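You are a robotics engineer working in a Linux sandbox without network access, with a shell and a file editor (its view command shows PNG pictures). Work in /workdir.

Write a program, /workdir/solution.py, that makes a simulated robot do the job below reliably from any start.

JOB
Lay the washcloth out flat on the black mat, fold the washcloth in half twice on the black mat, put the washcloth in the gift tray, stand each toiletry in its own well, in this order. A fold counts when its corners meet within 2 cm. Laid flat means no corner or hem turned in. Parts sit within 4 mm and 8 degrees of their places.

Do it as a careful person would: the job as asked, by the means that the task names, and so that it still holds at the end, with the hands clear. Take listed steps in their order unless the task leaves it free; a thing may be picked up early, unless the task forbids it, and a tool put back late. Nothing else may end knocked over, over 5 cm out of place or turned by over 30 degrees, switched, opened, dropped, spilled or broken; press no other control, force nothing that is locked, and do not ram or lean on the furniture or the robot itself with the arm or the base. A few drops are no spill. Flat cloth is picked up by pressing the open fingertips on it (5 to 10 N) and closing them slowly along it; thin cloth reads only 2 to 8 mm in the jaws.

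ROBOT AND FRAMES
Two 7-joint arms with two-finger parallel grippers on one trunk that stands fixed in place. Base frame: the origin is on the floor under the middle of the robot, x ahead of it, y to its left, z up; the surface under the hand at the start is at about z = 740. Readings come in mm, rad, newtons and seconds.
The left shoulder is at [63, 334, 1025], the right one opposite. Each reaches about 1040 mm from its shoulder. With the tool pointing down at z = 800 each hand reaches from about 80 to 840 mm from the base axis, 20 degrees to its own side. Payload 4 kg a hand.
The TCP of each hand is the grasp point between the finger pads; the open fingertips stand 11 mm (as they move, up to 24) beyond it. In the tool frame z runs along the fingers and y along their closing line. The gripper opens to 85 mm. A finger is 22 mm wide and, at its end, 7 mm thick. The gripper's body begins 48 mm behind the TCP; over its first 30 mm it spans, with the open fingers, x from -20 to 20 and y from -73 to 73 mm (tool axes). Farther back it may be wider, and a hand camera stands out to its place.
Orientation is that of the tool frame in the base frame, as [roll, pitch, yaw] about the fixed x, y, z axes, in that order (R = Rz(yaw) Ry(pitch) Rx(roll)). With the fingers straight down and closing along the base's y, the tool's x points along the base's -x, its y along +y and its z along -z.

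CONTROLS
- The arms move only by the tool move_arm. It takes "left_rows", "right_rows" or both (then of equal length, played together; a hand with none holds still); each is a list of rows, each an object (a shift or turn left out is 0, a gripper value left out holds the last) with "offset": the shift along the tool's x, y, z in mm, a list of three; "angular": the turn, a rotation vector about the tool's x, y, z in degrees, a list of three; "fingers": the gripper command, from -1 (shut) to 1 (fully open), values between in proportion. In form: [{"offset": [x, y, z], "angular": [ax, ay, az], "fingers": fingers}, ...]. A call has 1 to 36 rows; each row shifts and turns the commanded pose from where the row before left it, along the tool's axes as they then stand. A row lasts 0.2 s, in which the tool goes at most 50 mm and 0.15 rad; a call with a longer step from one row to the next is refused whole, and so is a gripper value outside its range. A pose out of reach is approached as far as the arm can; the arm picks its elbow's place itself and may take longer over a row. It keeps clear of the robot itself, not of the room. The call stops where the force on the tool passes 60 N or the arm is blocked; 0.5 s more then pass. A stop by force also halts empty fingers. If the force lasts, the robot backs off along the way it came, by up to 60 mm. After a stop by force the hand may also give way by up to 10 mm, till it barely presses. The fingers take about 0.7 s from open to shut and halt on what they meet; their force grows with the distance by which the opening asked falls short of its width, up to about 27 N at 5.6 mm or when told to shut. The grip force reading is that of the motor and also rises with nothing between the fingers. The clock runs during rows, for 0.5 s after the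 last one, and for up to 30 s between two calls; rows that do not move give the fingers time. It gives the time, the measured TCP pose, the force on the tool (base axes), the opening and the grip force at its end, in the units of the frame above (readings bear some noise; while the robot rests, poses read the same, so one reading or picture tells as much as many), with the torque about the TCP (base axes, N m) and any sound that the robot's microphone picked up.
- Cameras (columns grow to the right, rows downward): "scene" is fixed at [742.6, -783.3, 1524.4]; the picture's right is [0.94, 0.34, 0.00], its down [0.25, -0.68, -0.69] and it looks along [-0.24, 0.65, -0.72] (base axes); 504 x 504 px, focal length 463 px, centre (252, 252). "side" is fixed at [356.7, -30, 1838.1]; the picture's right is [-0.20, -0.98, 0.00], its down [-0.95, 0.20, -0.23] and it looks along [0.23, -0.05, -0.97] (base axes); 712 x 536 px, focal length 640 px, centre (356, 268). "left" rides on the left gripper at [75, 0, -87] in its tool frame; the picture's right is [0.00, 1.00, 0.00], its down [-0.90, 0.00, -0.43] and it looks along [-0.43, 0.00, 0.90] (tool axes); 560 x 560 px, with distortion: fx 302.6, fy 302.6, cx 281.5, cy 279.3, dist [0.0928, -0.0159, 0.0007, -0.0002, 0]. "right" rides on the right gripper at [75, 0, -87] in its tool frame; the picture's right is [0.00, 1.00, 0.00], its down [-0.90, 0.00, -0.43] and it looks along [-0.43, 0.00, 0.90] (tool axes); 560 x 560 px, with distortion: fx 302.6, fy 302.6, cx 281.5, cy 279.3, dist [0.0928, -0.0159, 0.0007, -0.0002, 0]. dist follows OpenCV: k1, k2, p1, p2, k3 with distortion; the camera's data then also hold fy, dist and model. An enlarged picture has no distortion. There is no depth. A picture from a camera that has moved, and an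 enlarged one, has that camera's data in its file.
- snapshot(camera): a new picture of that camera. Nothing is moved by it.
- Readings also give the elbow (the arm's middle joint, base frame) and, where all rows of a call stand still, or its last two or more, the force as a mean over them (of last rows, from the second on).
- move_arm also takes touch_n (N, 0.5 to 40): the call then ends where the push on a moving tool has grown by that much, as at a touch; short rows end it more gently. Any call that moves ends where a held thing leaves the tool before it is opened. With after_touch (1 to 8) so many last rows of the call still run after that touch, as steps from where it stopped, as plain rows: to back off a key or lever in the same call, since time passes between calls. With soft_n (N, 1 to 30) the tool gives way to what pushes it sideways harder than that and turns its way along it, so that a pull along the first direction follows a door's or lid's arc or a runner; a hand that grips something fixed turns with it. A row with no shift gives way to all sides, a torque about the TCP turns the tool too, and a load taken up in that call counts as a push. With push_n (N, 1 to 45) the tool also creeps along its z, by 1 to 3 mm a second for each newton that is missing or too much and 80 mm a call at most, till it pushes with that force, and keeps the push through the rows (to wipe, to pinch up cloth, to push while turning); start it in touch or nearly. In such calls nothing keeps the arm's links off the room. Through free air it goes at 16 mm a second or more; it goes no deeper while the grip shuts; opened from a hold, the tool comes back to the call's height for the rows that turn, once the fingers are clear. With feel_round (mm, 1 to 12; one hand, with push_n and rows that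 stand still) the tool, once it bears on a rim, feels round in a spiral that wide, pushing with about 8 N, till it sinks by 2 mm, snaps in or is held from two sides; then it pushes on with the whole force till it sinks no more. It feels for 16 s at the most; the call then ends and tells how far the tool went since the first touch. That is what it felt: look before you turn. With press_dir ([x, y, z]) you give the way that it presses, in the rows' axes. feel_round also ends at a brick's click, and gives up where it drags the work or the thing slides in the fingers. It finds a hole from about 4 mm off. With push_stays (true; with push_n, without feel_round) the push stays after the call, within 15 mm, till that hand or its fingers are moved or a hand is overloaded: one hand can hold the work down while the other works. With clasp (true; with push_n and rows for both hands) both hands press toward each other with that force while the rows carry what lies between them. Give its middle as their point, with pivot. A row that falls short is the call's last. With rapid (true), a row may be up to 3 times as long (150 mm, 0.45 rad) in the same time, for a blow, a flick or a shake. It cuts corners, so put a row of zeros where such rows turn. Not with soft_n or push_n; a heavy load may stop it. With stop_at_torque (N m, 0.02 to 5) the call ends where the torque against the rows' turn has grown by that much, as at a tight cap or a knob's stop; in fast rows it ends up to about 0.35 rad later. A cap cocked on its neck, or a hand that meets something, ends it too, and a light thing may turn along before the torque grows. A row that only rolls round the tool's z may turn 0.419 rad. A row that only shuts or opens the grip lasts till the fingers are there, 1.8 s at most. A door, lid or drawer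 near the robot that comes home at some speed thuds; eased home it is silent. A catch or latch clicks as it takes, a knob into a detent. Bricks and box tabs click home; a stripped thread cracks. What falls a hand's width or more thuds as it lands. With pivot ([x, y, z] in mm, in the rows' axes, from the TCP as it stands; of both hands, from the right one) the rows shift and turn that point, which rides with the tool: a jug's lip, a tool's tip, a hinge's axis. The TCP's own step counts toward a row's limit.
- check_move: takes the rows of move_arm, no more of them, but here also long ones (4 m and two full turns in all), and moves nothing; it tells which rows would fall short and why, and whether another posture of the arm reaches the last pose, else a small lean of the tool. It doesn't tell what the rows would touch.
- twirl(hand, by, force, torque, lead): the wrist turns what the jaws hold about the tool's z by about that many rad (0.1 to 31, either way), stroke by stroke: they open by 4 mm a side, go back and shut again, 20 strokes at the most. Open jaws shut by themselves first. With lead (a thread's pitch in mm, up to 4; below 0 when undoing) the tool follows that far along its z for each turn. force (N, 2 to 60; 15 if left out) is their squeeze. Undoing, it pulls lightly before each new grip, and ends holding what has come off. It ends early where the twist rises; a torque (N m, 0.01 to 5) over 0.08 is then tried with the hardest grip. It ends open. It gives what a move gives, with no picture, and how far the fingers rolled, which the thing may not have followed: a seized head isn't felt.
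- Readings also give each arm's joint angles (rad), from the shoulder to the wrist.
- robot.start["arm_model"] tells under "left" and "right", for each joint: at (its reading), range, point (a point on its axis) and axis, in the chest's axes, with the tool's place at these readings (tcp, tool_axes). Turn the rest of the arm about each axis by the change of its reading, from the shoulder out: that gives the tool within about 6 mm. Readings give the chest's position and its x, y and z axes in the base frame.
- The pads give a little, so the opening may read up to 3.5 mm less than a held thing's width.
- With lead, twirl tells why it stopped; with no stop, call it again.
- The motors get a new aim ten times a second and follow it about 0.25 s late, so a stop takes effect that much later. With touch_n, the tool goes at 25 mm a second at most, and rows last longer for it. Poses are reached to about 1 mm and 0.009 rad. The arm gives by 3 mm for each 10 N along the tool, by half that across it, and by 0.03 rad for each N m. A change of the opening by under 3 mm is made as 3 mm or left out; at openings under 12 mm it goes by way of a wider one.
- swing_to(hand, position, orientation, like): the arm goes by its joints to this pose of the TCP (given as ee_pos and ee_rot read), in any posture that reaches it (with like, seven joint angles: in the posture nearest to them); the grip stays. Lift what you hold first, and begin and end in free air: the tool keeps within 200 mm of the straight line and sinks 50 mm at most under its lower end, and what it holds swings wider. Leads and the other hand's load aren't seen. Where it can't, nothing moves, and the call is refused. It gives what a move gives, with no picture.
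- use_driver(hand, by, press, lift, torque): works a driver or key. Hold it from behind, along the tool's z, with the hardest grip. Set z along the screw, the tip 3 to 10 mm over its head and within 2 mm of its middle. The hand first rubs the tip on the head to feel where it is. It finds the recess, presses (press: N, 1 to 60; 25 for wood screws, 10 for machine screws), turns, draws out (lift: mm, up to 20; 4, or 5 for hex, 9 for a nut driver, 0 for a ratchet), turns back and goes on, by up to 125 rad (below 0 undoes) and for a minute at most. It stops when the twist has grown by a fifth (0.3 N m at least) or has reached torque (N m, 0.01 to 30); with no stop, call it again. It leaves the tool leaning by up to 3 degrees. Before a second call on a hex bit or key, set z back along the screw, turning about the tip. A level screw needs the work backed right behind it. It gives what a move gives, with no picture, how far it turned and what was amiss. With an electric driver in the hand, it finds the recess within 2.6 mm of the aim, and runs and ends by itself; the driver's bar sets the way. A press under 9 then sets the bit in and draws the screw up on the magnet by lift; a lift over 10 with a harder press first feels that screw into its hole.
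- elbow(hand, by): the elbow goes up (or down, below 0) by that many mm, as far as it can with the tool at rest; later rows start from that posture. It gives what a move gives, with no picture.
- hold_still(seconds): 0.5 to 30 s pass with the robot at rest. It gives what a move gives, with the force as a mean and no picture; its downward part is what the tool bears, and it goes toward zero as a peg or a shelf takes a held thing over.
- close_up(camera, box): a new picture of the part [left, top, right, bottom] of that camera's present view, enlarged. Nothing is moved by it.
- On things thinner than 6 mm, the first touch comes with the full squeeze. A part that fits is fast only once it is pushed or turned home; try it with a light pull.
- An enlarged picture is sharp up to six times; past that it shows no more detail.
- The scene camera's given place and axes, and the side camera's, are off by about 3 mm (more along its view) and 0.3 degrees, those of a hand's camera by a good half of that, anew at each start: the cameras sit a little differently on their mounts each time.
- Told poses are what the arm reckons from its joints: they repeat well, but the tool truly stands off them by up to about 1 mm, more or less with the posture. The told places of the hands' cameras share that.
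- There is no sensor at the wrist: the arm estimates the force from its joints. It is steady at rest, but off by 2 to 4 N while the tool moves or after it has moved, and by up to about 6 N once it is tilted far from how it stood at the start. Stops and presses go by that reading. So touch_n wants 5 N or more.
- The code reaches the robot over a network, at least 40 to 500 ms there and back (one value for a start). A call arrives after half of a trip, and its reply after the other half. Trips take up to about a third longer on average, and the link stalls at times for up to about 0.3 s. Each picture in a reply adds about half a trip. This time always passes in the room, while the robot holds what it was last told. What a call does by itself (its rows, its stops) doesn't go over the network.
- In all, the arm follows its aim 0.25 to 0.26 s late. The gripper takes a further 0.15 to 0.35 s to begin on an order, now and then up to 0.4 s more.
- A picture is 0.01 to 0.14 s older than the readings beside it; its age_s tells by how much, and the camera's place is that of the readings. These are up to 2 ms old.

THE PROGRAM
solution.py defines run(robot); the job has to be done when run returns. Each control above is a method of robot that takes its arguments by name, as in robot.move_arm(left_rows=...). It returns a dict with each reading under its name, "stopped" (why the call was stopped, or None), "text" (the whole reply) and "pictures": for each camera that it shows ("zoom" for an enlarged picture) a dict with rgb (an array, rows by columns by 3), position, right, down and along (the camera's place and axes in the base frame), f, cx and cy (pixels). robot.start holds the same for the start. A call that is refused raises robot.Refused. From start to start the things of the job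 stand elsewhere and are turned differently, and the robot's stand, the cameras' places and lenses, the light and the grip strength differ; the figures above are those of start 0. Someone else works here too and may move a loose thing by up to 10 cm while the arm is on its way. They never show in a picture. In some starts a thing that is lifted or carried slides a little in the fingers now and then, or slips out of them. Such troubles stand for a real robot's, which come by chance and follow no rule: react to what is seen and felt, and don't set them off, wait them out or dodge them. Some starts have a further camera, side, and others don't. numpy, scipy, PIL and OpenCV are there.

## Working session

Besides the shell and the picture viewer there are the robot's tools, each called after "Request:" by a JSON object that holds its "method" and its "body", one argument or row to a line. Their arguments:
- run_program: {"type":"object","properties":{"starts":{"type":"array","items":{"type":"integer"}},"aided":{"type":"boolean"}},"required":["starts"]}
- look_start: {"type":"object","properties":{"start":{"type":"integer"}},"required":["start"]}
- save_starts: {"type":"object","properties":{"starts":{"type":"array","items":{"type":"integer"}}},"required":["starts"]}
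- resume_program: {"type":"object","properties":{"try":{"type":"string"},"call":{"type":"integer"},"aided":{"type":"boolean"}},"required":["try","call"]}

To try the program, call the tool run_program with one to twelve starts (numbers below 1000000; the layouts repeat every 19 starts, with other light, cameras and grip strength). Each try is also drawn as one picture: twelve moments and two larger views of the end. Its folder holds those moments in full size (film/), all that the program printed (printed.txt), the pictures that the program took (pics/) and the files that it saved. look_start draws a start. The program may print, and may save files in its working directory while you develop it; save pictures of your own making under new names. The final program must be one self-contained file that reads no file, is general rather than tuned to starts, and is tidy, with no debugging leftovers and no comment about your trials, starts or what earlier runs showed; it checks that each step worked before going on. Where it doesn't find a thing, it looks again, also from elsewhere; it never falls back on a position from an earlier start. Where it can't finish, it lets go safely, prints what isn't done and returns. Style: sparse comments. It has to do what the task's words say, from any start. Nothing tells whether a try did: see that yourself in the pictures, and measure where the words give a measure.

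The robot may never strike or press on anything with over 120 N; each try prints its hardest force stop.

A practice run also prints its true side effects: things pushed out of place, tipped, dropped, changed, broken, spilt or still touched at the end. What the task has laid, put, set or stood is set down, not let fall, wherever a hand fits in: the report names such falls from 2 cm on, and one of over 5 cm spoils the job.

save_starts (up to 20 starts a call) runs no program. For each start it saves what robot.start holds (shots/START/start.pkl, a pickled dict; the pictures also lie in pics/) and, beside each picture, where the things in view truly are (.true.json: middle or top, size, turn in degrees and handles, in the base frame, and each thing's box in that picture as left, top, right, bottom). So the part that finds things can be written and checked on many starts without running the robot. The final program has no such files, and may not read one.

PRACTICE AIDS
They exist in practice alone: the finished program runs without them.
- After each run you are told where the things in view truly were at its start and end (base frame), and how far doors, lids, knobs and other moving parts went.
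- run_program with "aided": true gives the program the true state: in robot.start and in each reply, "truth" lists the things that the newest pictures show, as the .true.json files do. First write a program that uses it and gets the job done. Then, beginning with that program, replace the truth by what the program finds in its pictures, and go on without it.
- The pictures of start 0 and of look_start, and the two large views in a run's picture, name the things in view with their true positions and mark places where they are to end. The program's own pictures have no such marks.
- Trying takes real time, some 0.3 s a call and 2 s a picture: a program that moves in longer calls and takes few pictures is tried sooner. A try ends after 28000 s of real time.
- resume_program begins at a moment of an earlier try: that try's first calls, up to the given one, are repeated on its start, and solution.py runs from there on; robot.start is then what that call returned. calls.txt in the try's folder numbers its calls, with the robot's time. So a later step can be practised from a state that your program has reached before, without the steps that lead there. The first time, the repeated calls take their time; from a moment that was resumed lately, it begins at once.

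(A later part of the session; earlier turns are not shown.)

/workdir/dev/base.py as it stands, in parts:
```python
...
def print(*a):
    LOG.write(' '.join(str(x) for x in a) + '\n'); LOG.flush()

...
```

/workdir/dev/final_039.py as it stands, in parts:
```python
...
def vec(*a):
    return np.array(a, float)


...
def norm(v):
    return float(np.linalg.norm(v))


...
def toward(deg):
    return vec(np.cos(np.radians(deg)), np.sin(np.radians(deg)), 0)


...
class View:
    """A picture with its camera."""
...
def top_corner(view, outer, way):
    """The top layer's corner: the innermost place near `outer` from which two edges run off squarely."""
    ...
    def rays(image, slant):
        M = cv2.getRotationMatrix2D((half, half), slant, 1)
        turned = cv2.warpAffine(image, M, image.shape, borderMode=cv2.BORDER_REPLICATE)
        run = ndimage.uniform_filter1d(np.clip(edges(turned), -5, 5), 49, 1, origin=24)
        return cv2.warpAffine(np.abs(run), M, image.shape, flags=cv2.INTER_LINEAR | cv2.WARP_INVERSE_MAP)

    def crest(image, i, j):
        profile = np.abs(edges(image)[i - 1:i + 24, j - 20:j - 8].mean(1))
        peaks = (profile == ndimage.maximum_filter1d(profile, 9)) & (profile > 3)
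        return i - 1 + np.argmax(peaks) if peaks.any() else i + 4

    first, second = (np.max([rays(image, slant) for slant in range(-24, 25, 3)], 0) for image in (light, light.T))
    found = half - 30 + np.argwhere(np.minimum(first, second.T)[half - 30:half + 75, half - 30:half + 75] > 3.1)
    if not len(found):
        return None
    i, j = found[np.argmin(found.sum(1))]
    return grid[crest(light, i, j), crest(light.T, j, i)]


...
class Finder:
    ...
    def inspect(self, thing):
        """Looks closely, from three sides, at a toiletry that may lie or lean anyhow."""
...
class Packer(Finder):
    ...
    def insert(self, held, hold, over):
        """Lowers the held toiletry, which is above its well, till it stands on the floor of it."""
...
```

View /workdir/dev/v.png

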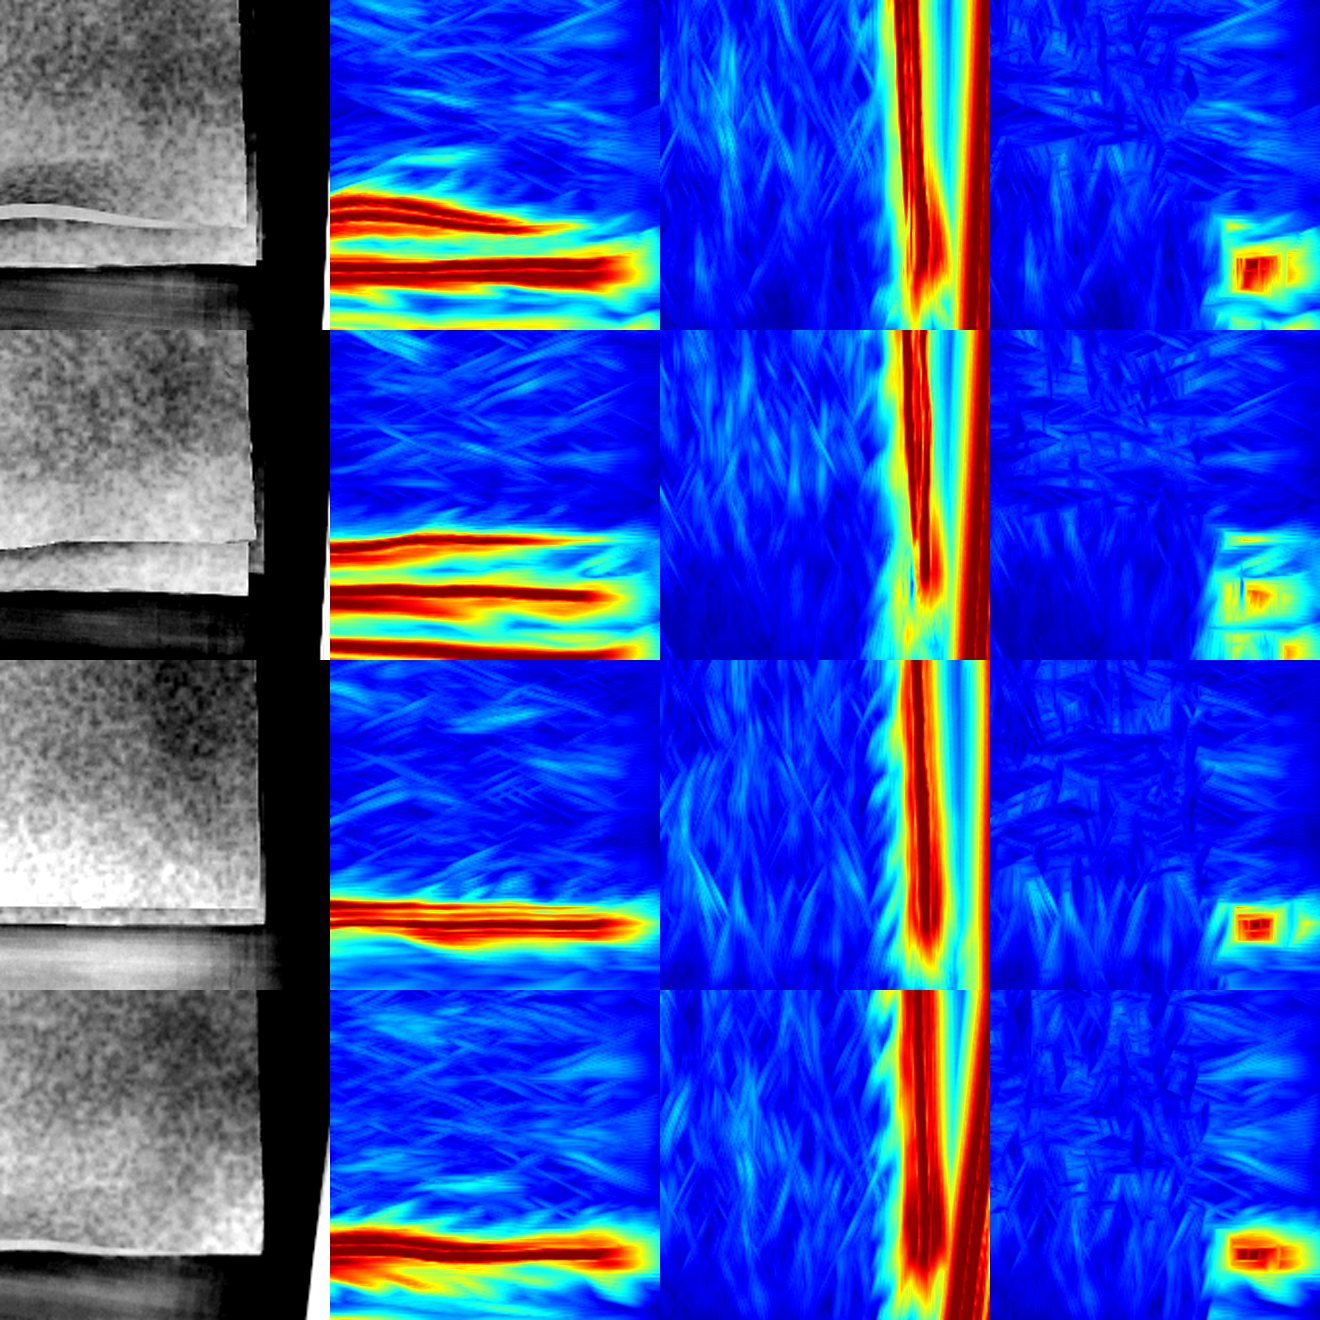

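View /workdir/dev/v.png

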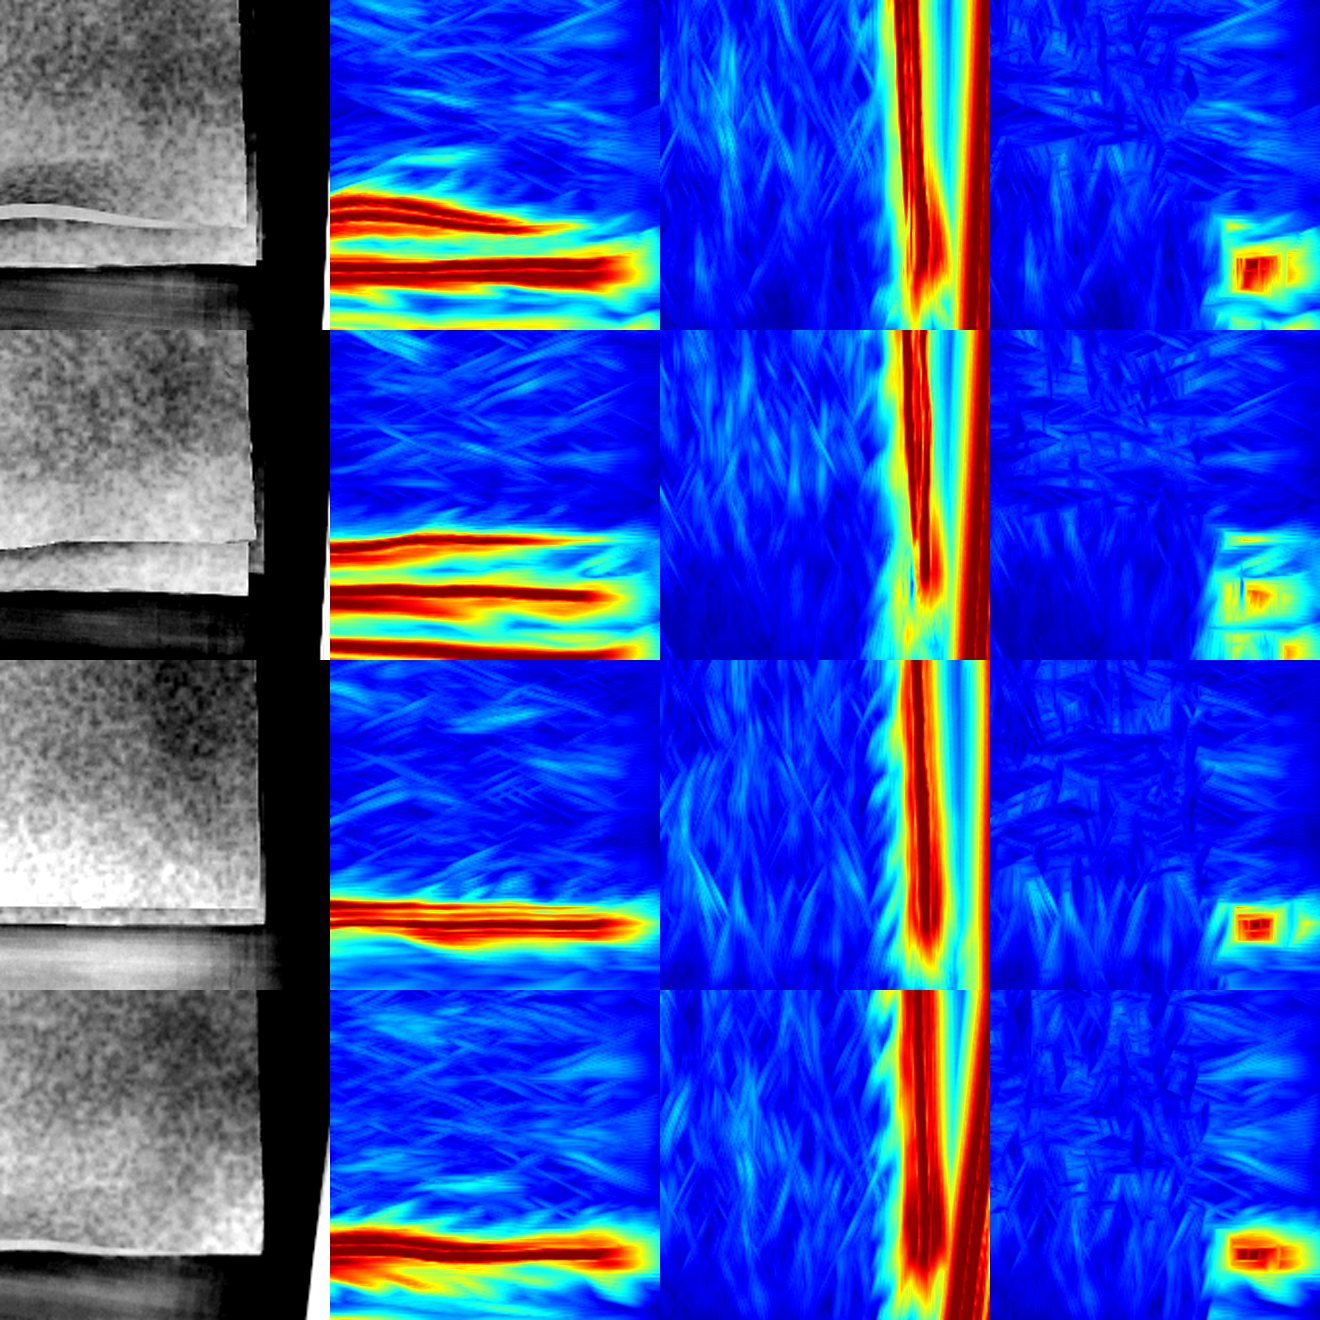

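```bash
cd /workdir && cat runs/039_start300/pics/225_zoom.json; echo; cat runs/039_start303/pics/181_zoom.json; echo; rm dev/tc.pkl; sed -i "s/700<d\['f'\]<900/500<d['f']<900/" dev/t_tc10.py; time python3 dev/t_tc10.py
```

```text
{"position": [374.9, 16.9, 1019.5], "right": [-0.0026, -1.0, -0.0004], "down": [-0.9543, 0.0024, 0.2988], "along": [-0.2987, 0.0011, -0.9543], "f": 677.7, "cx": 278.8, "cy": 519.5, "age_s": 0.088}
{"position": [403.5, 337.4, 1014.1], "right": [-0.0039, -1.0, 0.0029], "down": [-0.9537, 0.0046, 0.3008], "along": [-0.3008, -0.0017, -0.9537], "f": 677.5, "cx": 285.1, "cy": 523.8, "age_s": 0.032}
737
191 [0.5        2.54950976 4.        ]
real	5m50.048s
user	5m41.391s
sys	0m6.093s
```

View /workdir/dev/v.png

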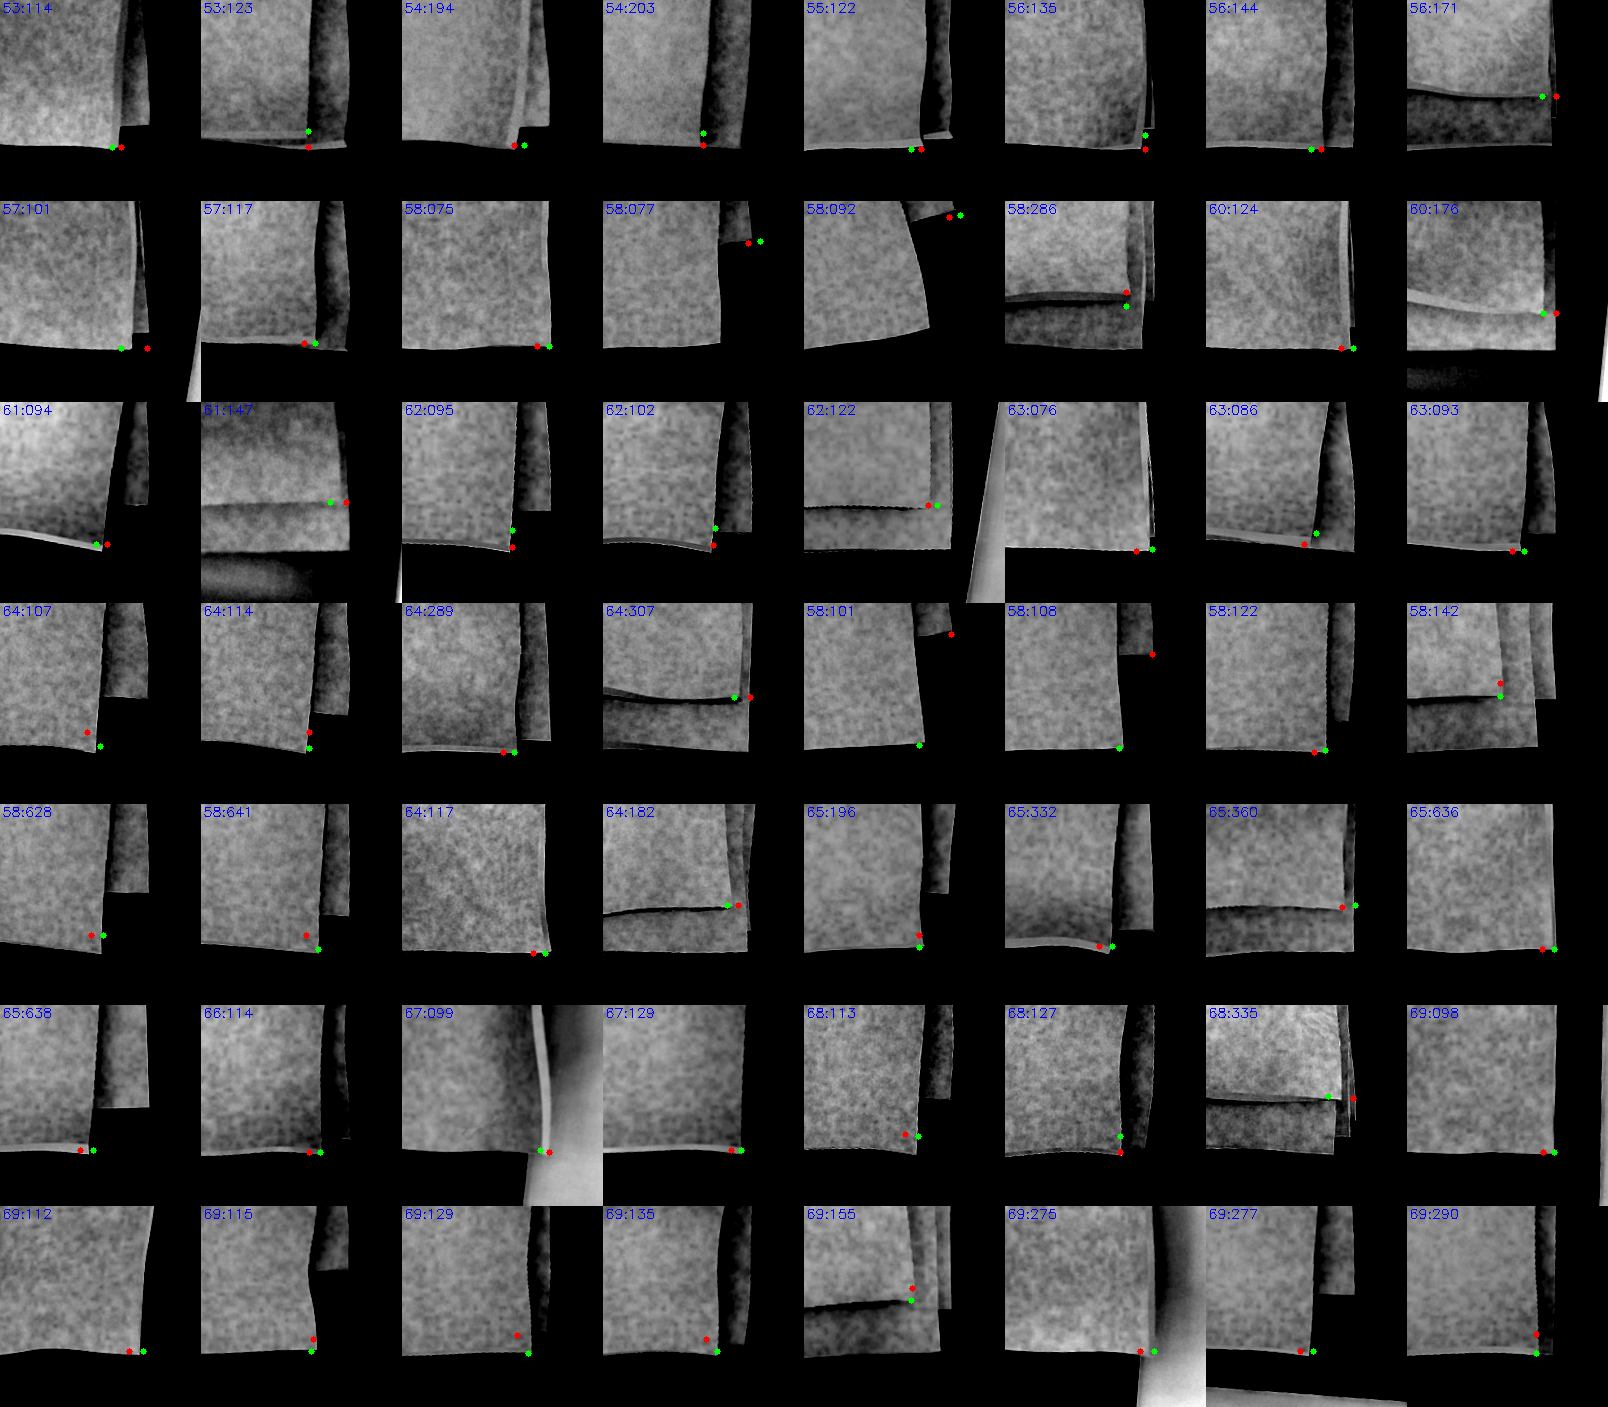

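```bash
cd /workdir && cat > dev/t_tc11.py <<'E'
import os
os.environ['OMP_NUM_THREADS']='1'; os.environ['OPENBLAS_NUM_THREADS']='1'
import sys,glob,json,cv2,numpy as np,pickle,inspect,multiprocessing as mp
cv2.setNumThreads(0)
sys.path.insert(0,'/workdir/dev')
from final_039 import *
def load(p):
    d=json.load(open(p[:-4]+'.json')); d['rgb']=cv2.imread(p)[...,::-1].copy(); return View(d)
src=inspect.getsource(top_corner)
for a,b in (("49, 1, origin=24","65, 1, origin=32"),("    found = half - 30","    return light, np.minimum(first, second.T)[120:225,120:225]\n    found = half - 30")):
    assert a in src; src=src.replace(a,b)
exec(src)
def one(r):
    p,outer,way,old=r
    return r+top_corner(load(p),outer,way)
if not os.path.exists('dev/tc2.pkl'):
    D=[r for r in pickle.load(open('dev/tc.pkl','rb')) if r[0]>'runs/037']
    with mp.Pool(2) as P: pickle.dump(P.map(one,D),open('dev/tc2.pkl','wb'))
D=pickle.load(open('dev/tc2.pkl','rb')); print(len(D)); half=150
def crest(image,i,j):
    slope=ndimage.gaussian_filter(image,(1.2,7),(1,0))
    slope=np.abs(slope-ndimage.median_filter(slope,(25,1)))
    profile=slope[i-1:i+24,j-18]/np.median(slope[half-70:half,half-70:half])
    peaks=(profile==ndimage.maximum_filter1d(profile,9))&(profile>=min(float(sys.argv[1]),profile.max()))
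    return i-1+np.argmax(peaks)
def res(r):
    p,outer,way,old,light,m=r
    f=120+np.argwhere(m>2.8)
    o=outer if old is None else old; c=outer-toward(way)*40
    o=150+2*vec((o-c)@toward(way-45),(o-c)@toward(way+45))
    if not len(f): return o,vec(206.5,206.5)
    i,j=f[np.argmin(f.sum(1))]
    return o,vec(crest(light,i,j),crest(light.T,j,i))
with mp.Pool(2) as P: R=P.map(res,D)
diffs=np.array([norm(a-b)/2 for a,b in R]); print(np.percentile(diffs,[50,75,90]),(diffs>2.5).sum(),np.mean([np.clip(b-a,-10,10) for a,b in R],0)/2)
ims=[]
for k in np.argsort(-diffs)[int(sys.argv[2]):][:56]:
    light=D[k][4]; im=cv2.resize(cv2.cvtColor(np.uint8(np.clip(light[130:230,130:230]/0.5+0.6,0,1)*255),8),(200,200))
    for q,col in zip(R[k],((0,0,255),(0,255,0))): cv2.circle(im,tuple(np.int32((q[::-1]-130)*2)),3,col,-1)
    cv2.putText(im,D[k][0].split('start')[1].replace('/pics/',':')[:-9],(2,12),0,0.45,(255,0,0),1); ims.append(im)
cv2.imwrite('dev/v.png',np.vstack([np.hstack(ims[i:i+8]) for i in range(0,len(ims),8)]))
E
time python3 dev/t_tc11.py 9 0
```

```text
339
[0.5 3.5 4.5] 115 [0.11061947 0.38938053]
real	0m45.872s
user	1m28.051s
sys	0m1.228s
```

View /workdir/dev/v.png

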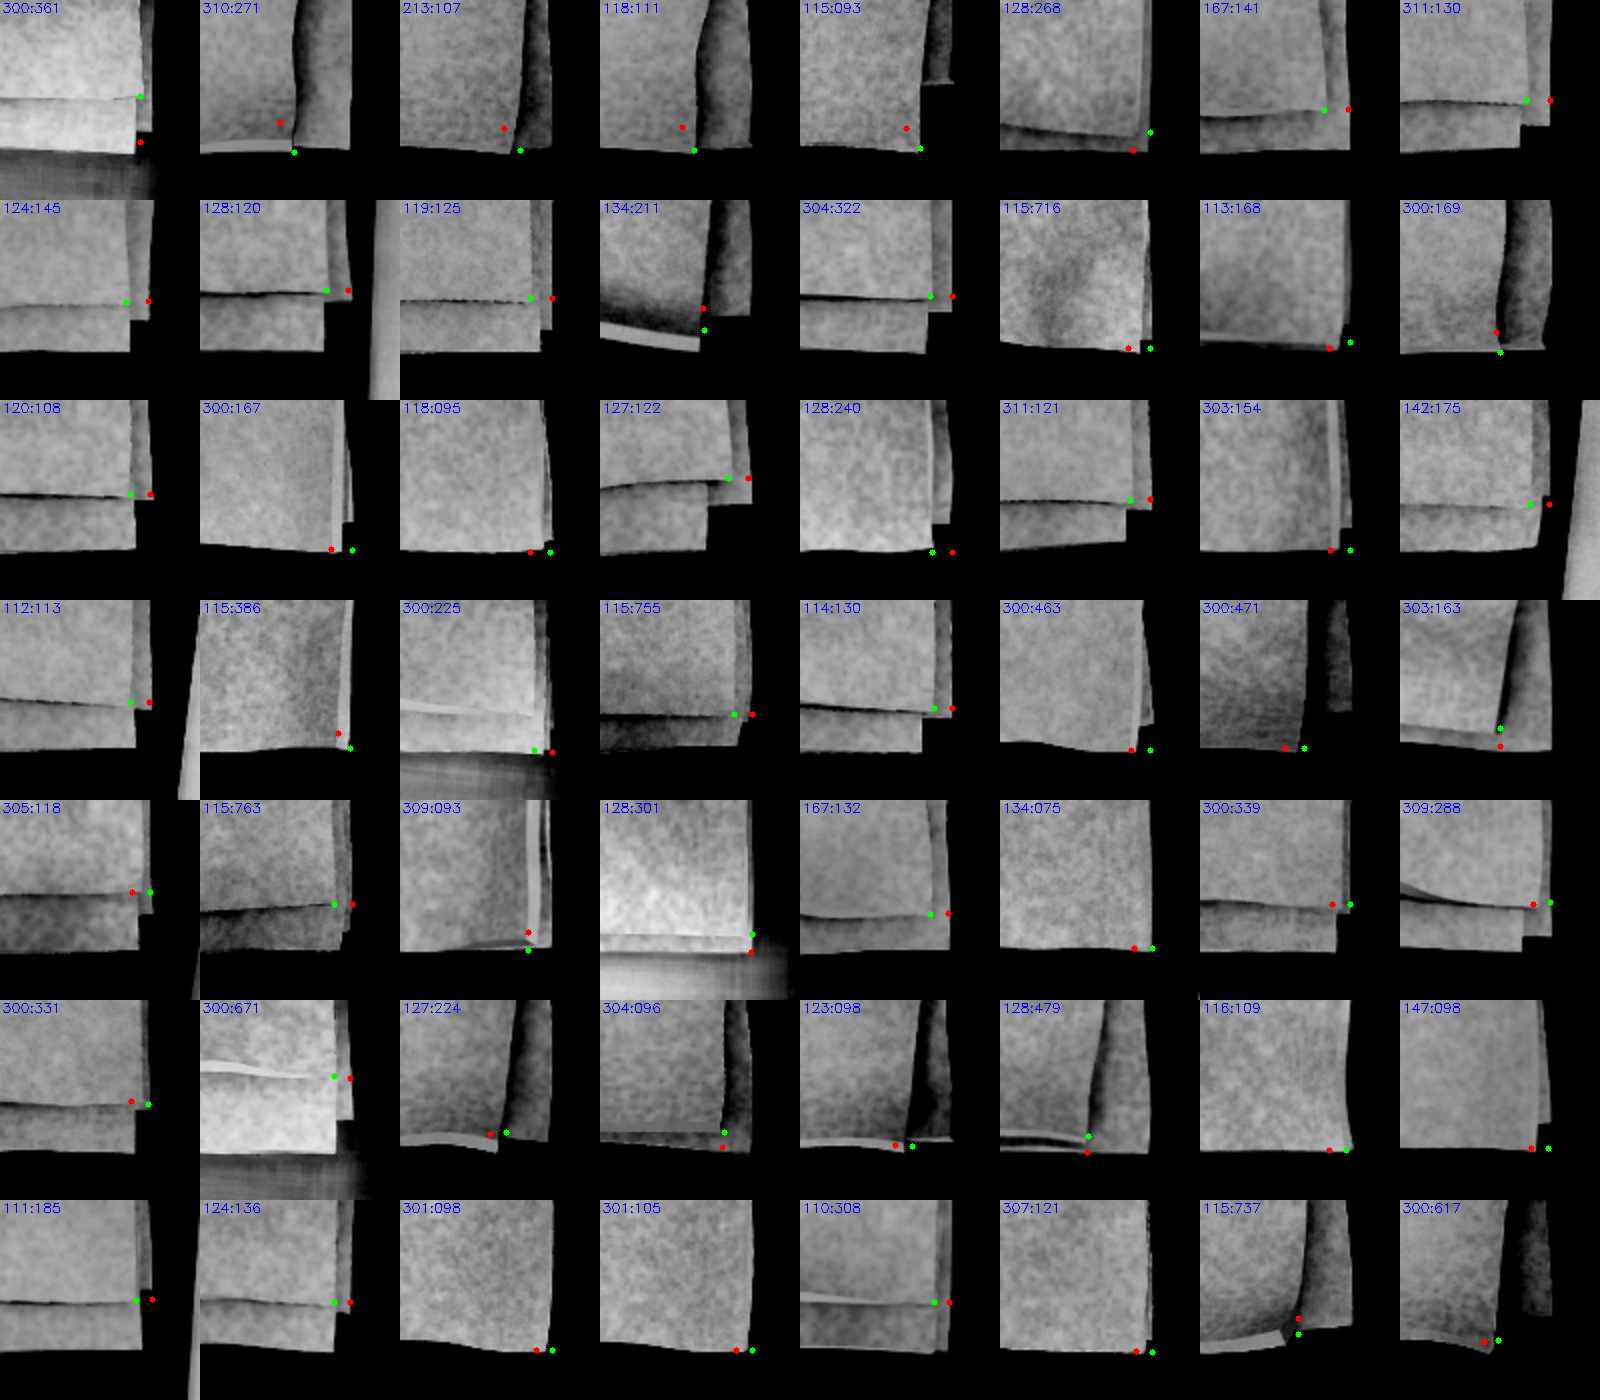

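```bash
cd /workdir && sed -i 's/maximum_filter1d(profile,9)/maximum_filter1d(profile,5)/' dev/t_tc11.py && cat >> dev/t_tc11.py <<'E'
order=sorted(range(len(D)),key=lambda k:(D[k][0].split('/')[1],int(os.path.basename(D[k][0]).split('_')[0])))
X=[]
for a,b in zip(order,order[1:]):
    if D[a][2]>180>D[b][2] and D[a][0].split('/')[1]==D[b][0].split('/')[1]:
        X.append([(206.5-R[a][0][1])/2,(206.5-R[a][1][1])/2,(206.5-R[b][1][0])/2]); print(D[a][0].split('start')[1].replace('/pics/',':')[:-9],np.round(X[-1]),end='; ')
X=np.array(X); print(); print(X.mean(0),X.std(0),np.corrcoef(X.T)[2],np.polyfit(X[:,1],X[:,2],1))
E
time python3 dev/t_tc11.py 7 0
```

```text
339
[0.5        3.02069063 4.30116263] 121 [-0.1460177  -0.03097345]
110:107 [13. 13. 16.]; 110:289 [17. 13. 13.]; 111:166 [14. 11. 13.]; 112:093 [10. 10. 13.]; 113:148 [15. 15.  3.]; 114:110 [12. 12. 11.]; 115:107 [12.  9. 13.]; 115:407 [10. 10. 15.]; 115:737 [14. 14. 10.]; 116:118 [11. 11. 20.]; 117:252 [17. 14.  8.]; 118:111 [18. 15. 15.]; 119:094 [12. 12. 13.]; 120:087 [ 9.  9. 15.]; 121:100 [12.  8. 11.]; 122:111 [ 9.  9. 17.]; 123:098 [14. 10. 13.]; 124:106 [14. 11. 11.]; 125:131 [12. 12. 11.]; 126:122 [14. 13.  7.]; 127:093 [11. 11. 16.]; 127:224 [16. 12. 13.]; 128:098 [11. 11. 16.]; 128:249 [16. 16.  5.]; 128:497 [13. 13. 15.]; 134:099 [ 8.  7. 23.]; 134:225 [12. 12. 18.]; 142:156 [11. 11. 12.]; 147:101 [14. 13. 13.]; 167:112 [14. 13. 10.]; 213:121 [10.  9. 13.]; 300:182 [12. 11. 10.]; 300:312 [15. 14. 12.]; 300:477 [ 8.  8. 20.]; 300:623 [12.  8. 16.]; 301:107 [12. 12. 13.]; 302:109 [11.  8. 12.]; 303:163 [13. 13. 15.]; 303:428 [ 9.  9. 12.]; 303:619 [16. 16.  1.]; 303:779 [16. 12. 18.]; 303:982 [12. 12. 13.]; 304:096 [ 8.  7. 15.]; 304:304 [12. 12. 14.]; 305:089 [12. 12. 15.]; 306:123 [14. 14.  6.]; 307:124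 [11. 11. 12.]; 308:114 [12. 12. 14.]; 309:102 [10. 10. 13.]; 309:269 [14. 14. 13.]; 310:079 [14. 11. 14.]; 310:277 [15. 11. 14.]; 311:100 [12. 12. 13.]; 
[12.5990566  11.53301887 12.92924528] [2.34638402 2.10907615 3.81913546] [-0.5175713  -0.57960803  1.        ] [-1.04955982 25.03383854]
real	0m8.493s
user	0m15.487s
sys	0m0.335s
```

View /workdir/dev/v.png

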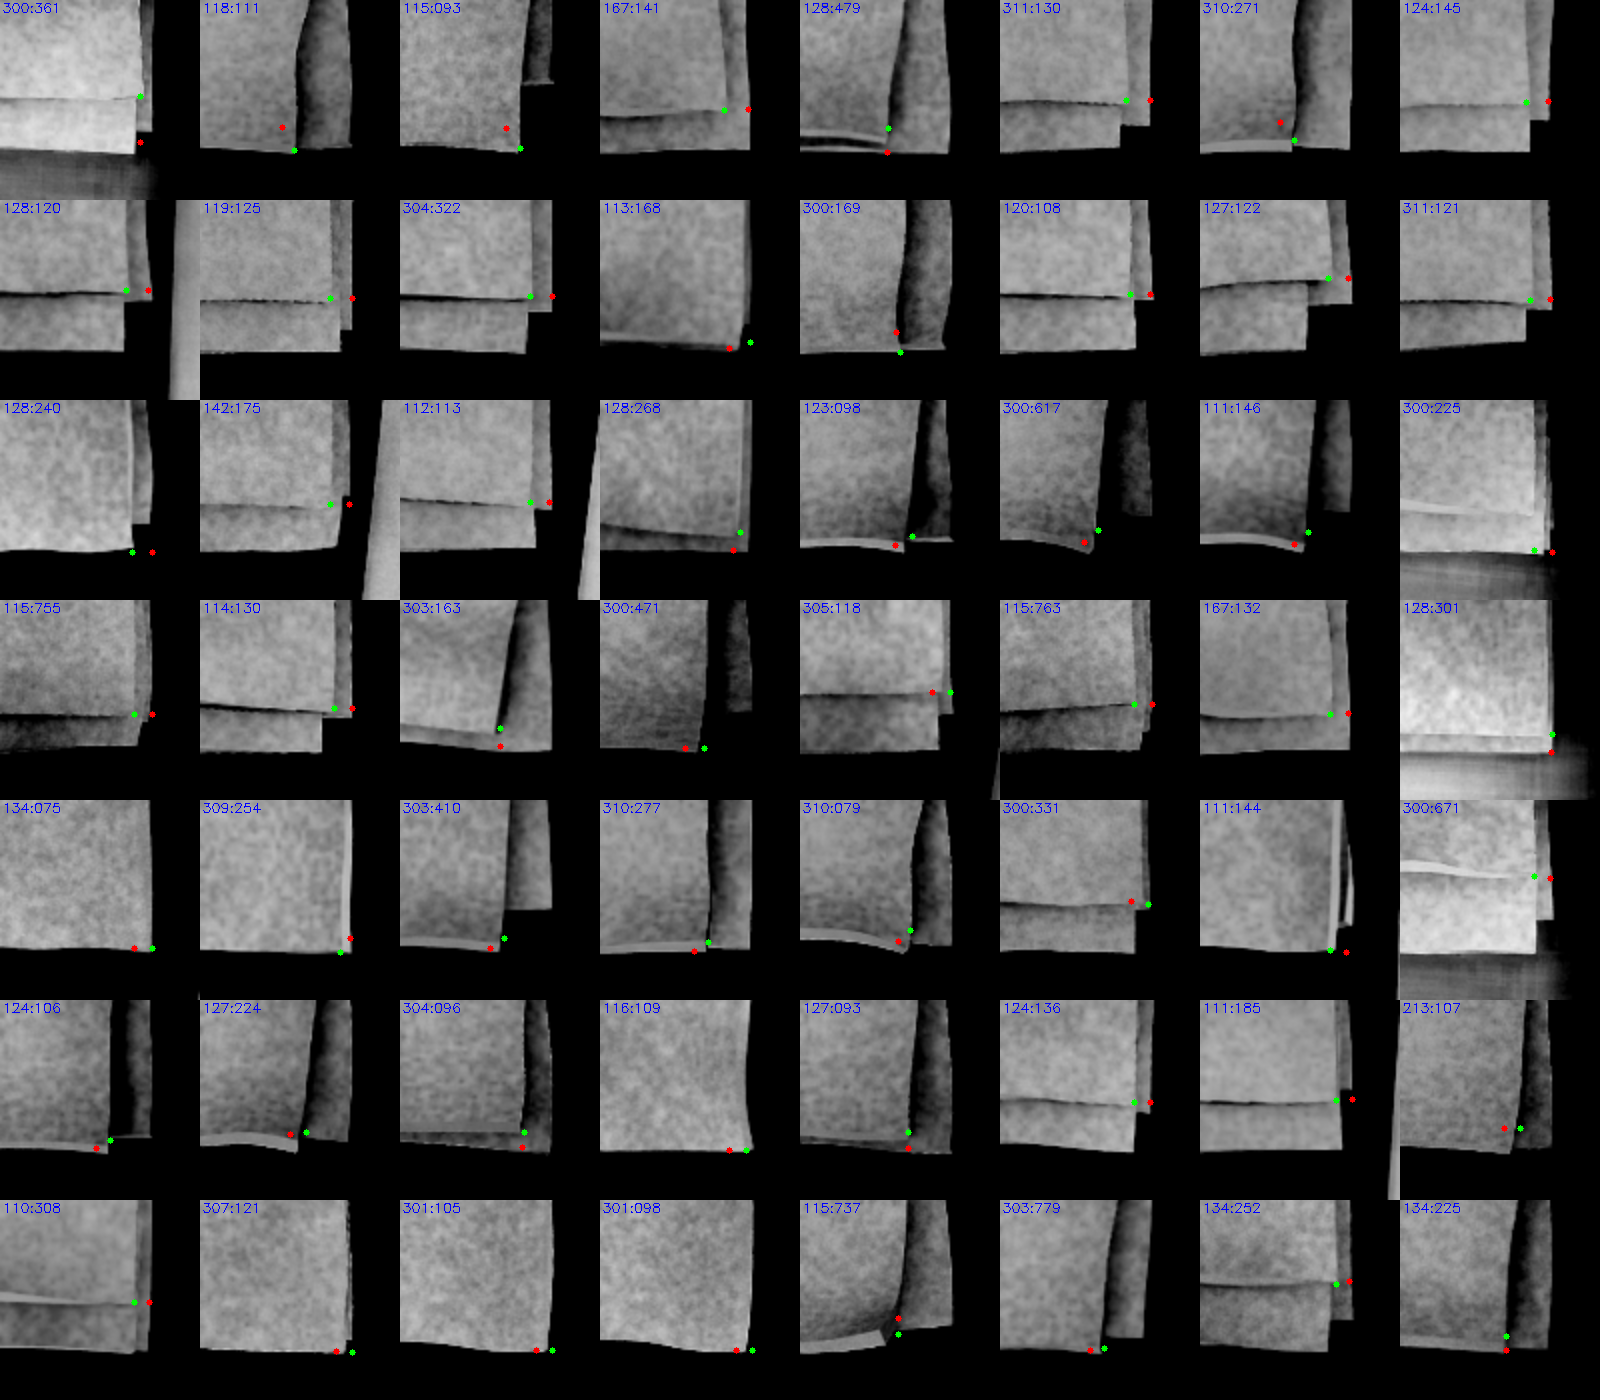

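```bash
cd /workdir && sed -n '/    def pack(self):/,$p' src/e_cloth.py; sed -n '/def choose_grasp/,/def pick/p;/    def pack(self):/,$p' src/f_items.py; ls shots | tr '\n' ' '; ls shots/15/pics; python3 -c "
import json;d=json.load(open('shots/15/pics/000_scene.true.json'));print(str(d)[:200]);print([t for t in (d if isinstance(d,list) else d['things']) if 'leaflet' in str(t) or 'serum' in str(t)])"
```

```text
    def pack(self):
        """Does the cloth's part of the job, afresh where the folds come out badly; True if the corners meet."""
        for tries_left in reversed(range(5)):
            try:
                outline, spread = self.fold()
                if spread < FOLD_TOLERANCE - 1 or not tries_left:
                    self.put_in(outline)
                    spread = self.check_in_tray()
                    if spread < FOLD_TOLERANCE - tries_left / 2 or not tries_left:
                        return spread < FOLD_TOLERANCE
            except Trouble as trouble:
                log('TROUBLE', trouble)  # DEV
                self.let_down()
                if not tries_left:
                    raise
    def choose_grasp(self, thing):
        obstacles = self.obstacles(thing.name)
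        far = self.tray.local(thing.foot)[0] > 170
        side = -90 + 120 * self.mishaps[thing.name]

        def merit(grasp):
            p, R = grasp.pose(thing)
            ahead = self.tray.R[:, 0] @ R
            return (min(clearance(obstacles, (p, R), grasp.opening).min(), 16) / 4 + 10 * min(0.06, ease(HAND, p, R))
                    - 8 * abs(R[2, 1]) - 2 * abs(R[2, 0]) - grasp.height / 12 - abs(wrap(heading(R[:, 0]) - side)) / 400
                    - far * (2 * max(0, ahead[0]) + 0.5 * abs(ahead[1])))

        yaws = range(0, 360, 15) if thing.round else heading(thing.R[:, 0]) + vec(0, 180)
        return max((Grasp(thing, yaw, higher) for yaw in yaws for higher in (0, 17 * (not thing.round))), key=merit)

    def pick(self, name):
    def pack(self):
        """Places the toiletries one by one, and looks at everything anew after each mishap."""
        for _ in range(14):
            self.survey()
            for name in sorted(self.things, key=lambda n: (self.mishaps[n] - 2 * self.over_tray(self.things[n].middle), -WELLS[n][0])):
                try:
                    self.stand_up(name)
                    self.place(self.pick(name))
                except Trouble as trouble:
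                    log('TROUBLE', trouble)  # DEV
                    self.mishaps[name] += 1
                    self.set_down()
                    break
            self.check_wells()
            if len(self.placed) == len(WELLS):
                return
        raise Trouble('not in their wells: ' + ', '.join(name for name in WELLS if name not in self.placed))
0 1 10 11 12 13 14 15 16 17 18 19 2 3 4 5 6 7 8 9 000_left.json
000_left.png
000_left.true.json
000_right.json
000_right.png
000_right.true.json
000_scene.json
000_scene.png
000_scene.true.json
000_side.json
000_side.png
000_side.true.json
{'time_s': 0.0, 'things': [{'name': 'washcloth', 'centre': [514.0, 306.0, 764.0], 'corners': [[446.0, 383.0, 756.0], [538.0, 168.0, 745.0], [603.0, 223.0, 769.0], [569.0, 381.0, 747.0]], 'top_z': 802.
[{'name': 'serum bottle', 'centre': [790.0, -124.0, 778.0], 'size': [25.0, 25.0, 76.0], 'yaw': 140.0, 'tilt': 0, 'foot_top_z': [740.0, 816.0], 'box': [57, 293, 75, 306]}, {'name': 'leaflet', 'centre': [837.0, 132.0, 873.0], 'size': [420.0, 193.0, 265.0], 'yaw': -90.0, 'tilt': 0, 'foot_top_z': [740.0, 1005.0], 'box': [0, 292, 229, 504]}]
```

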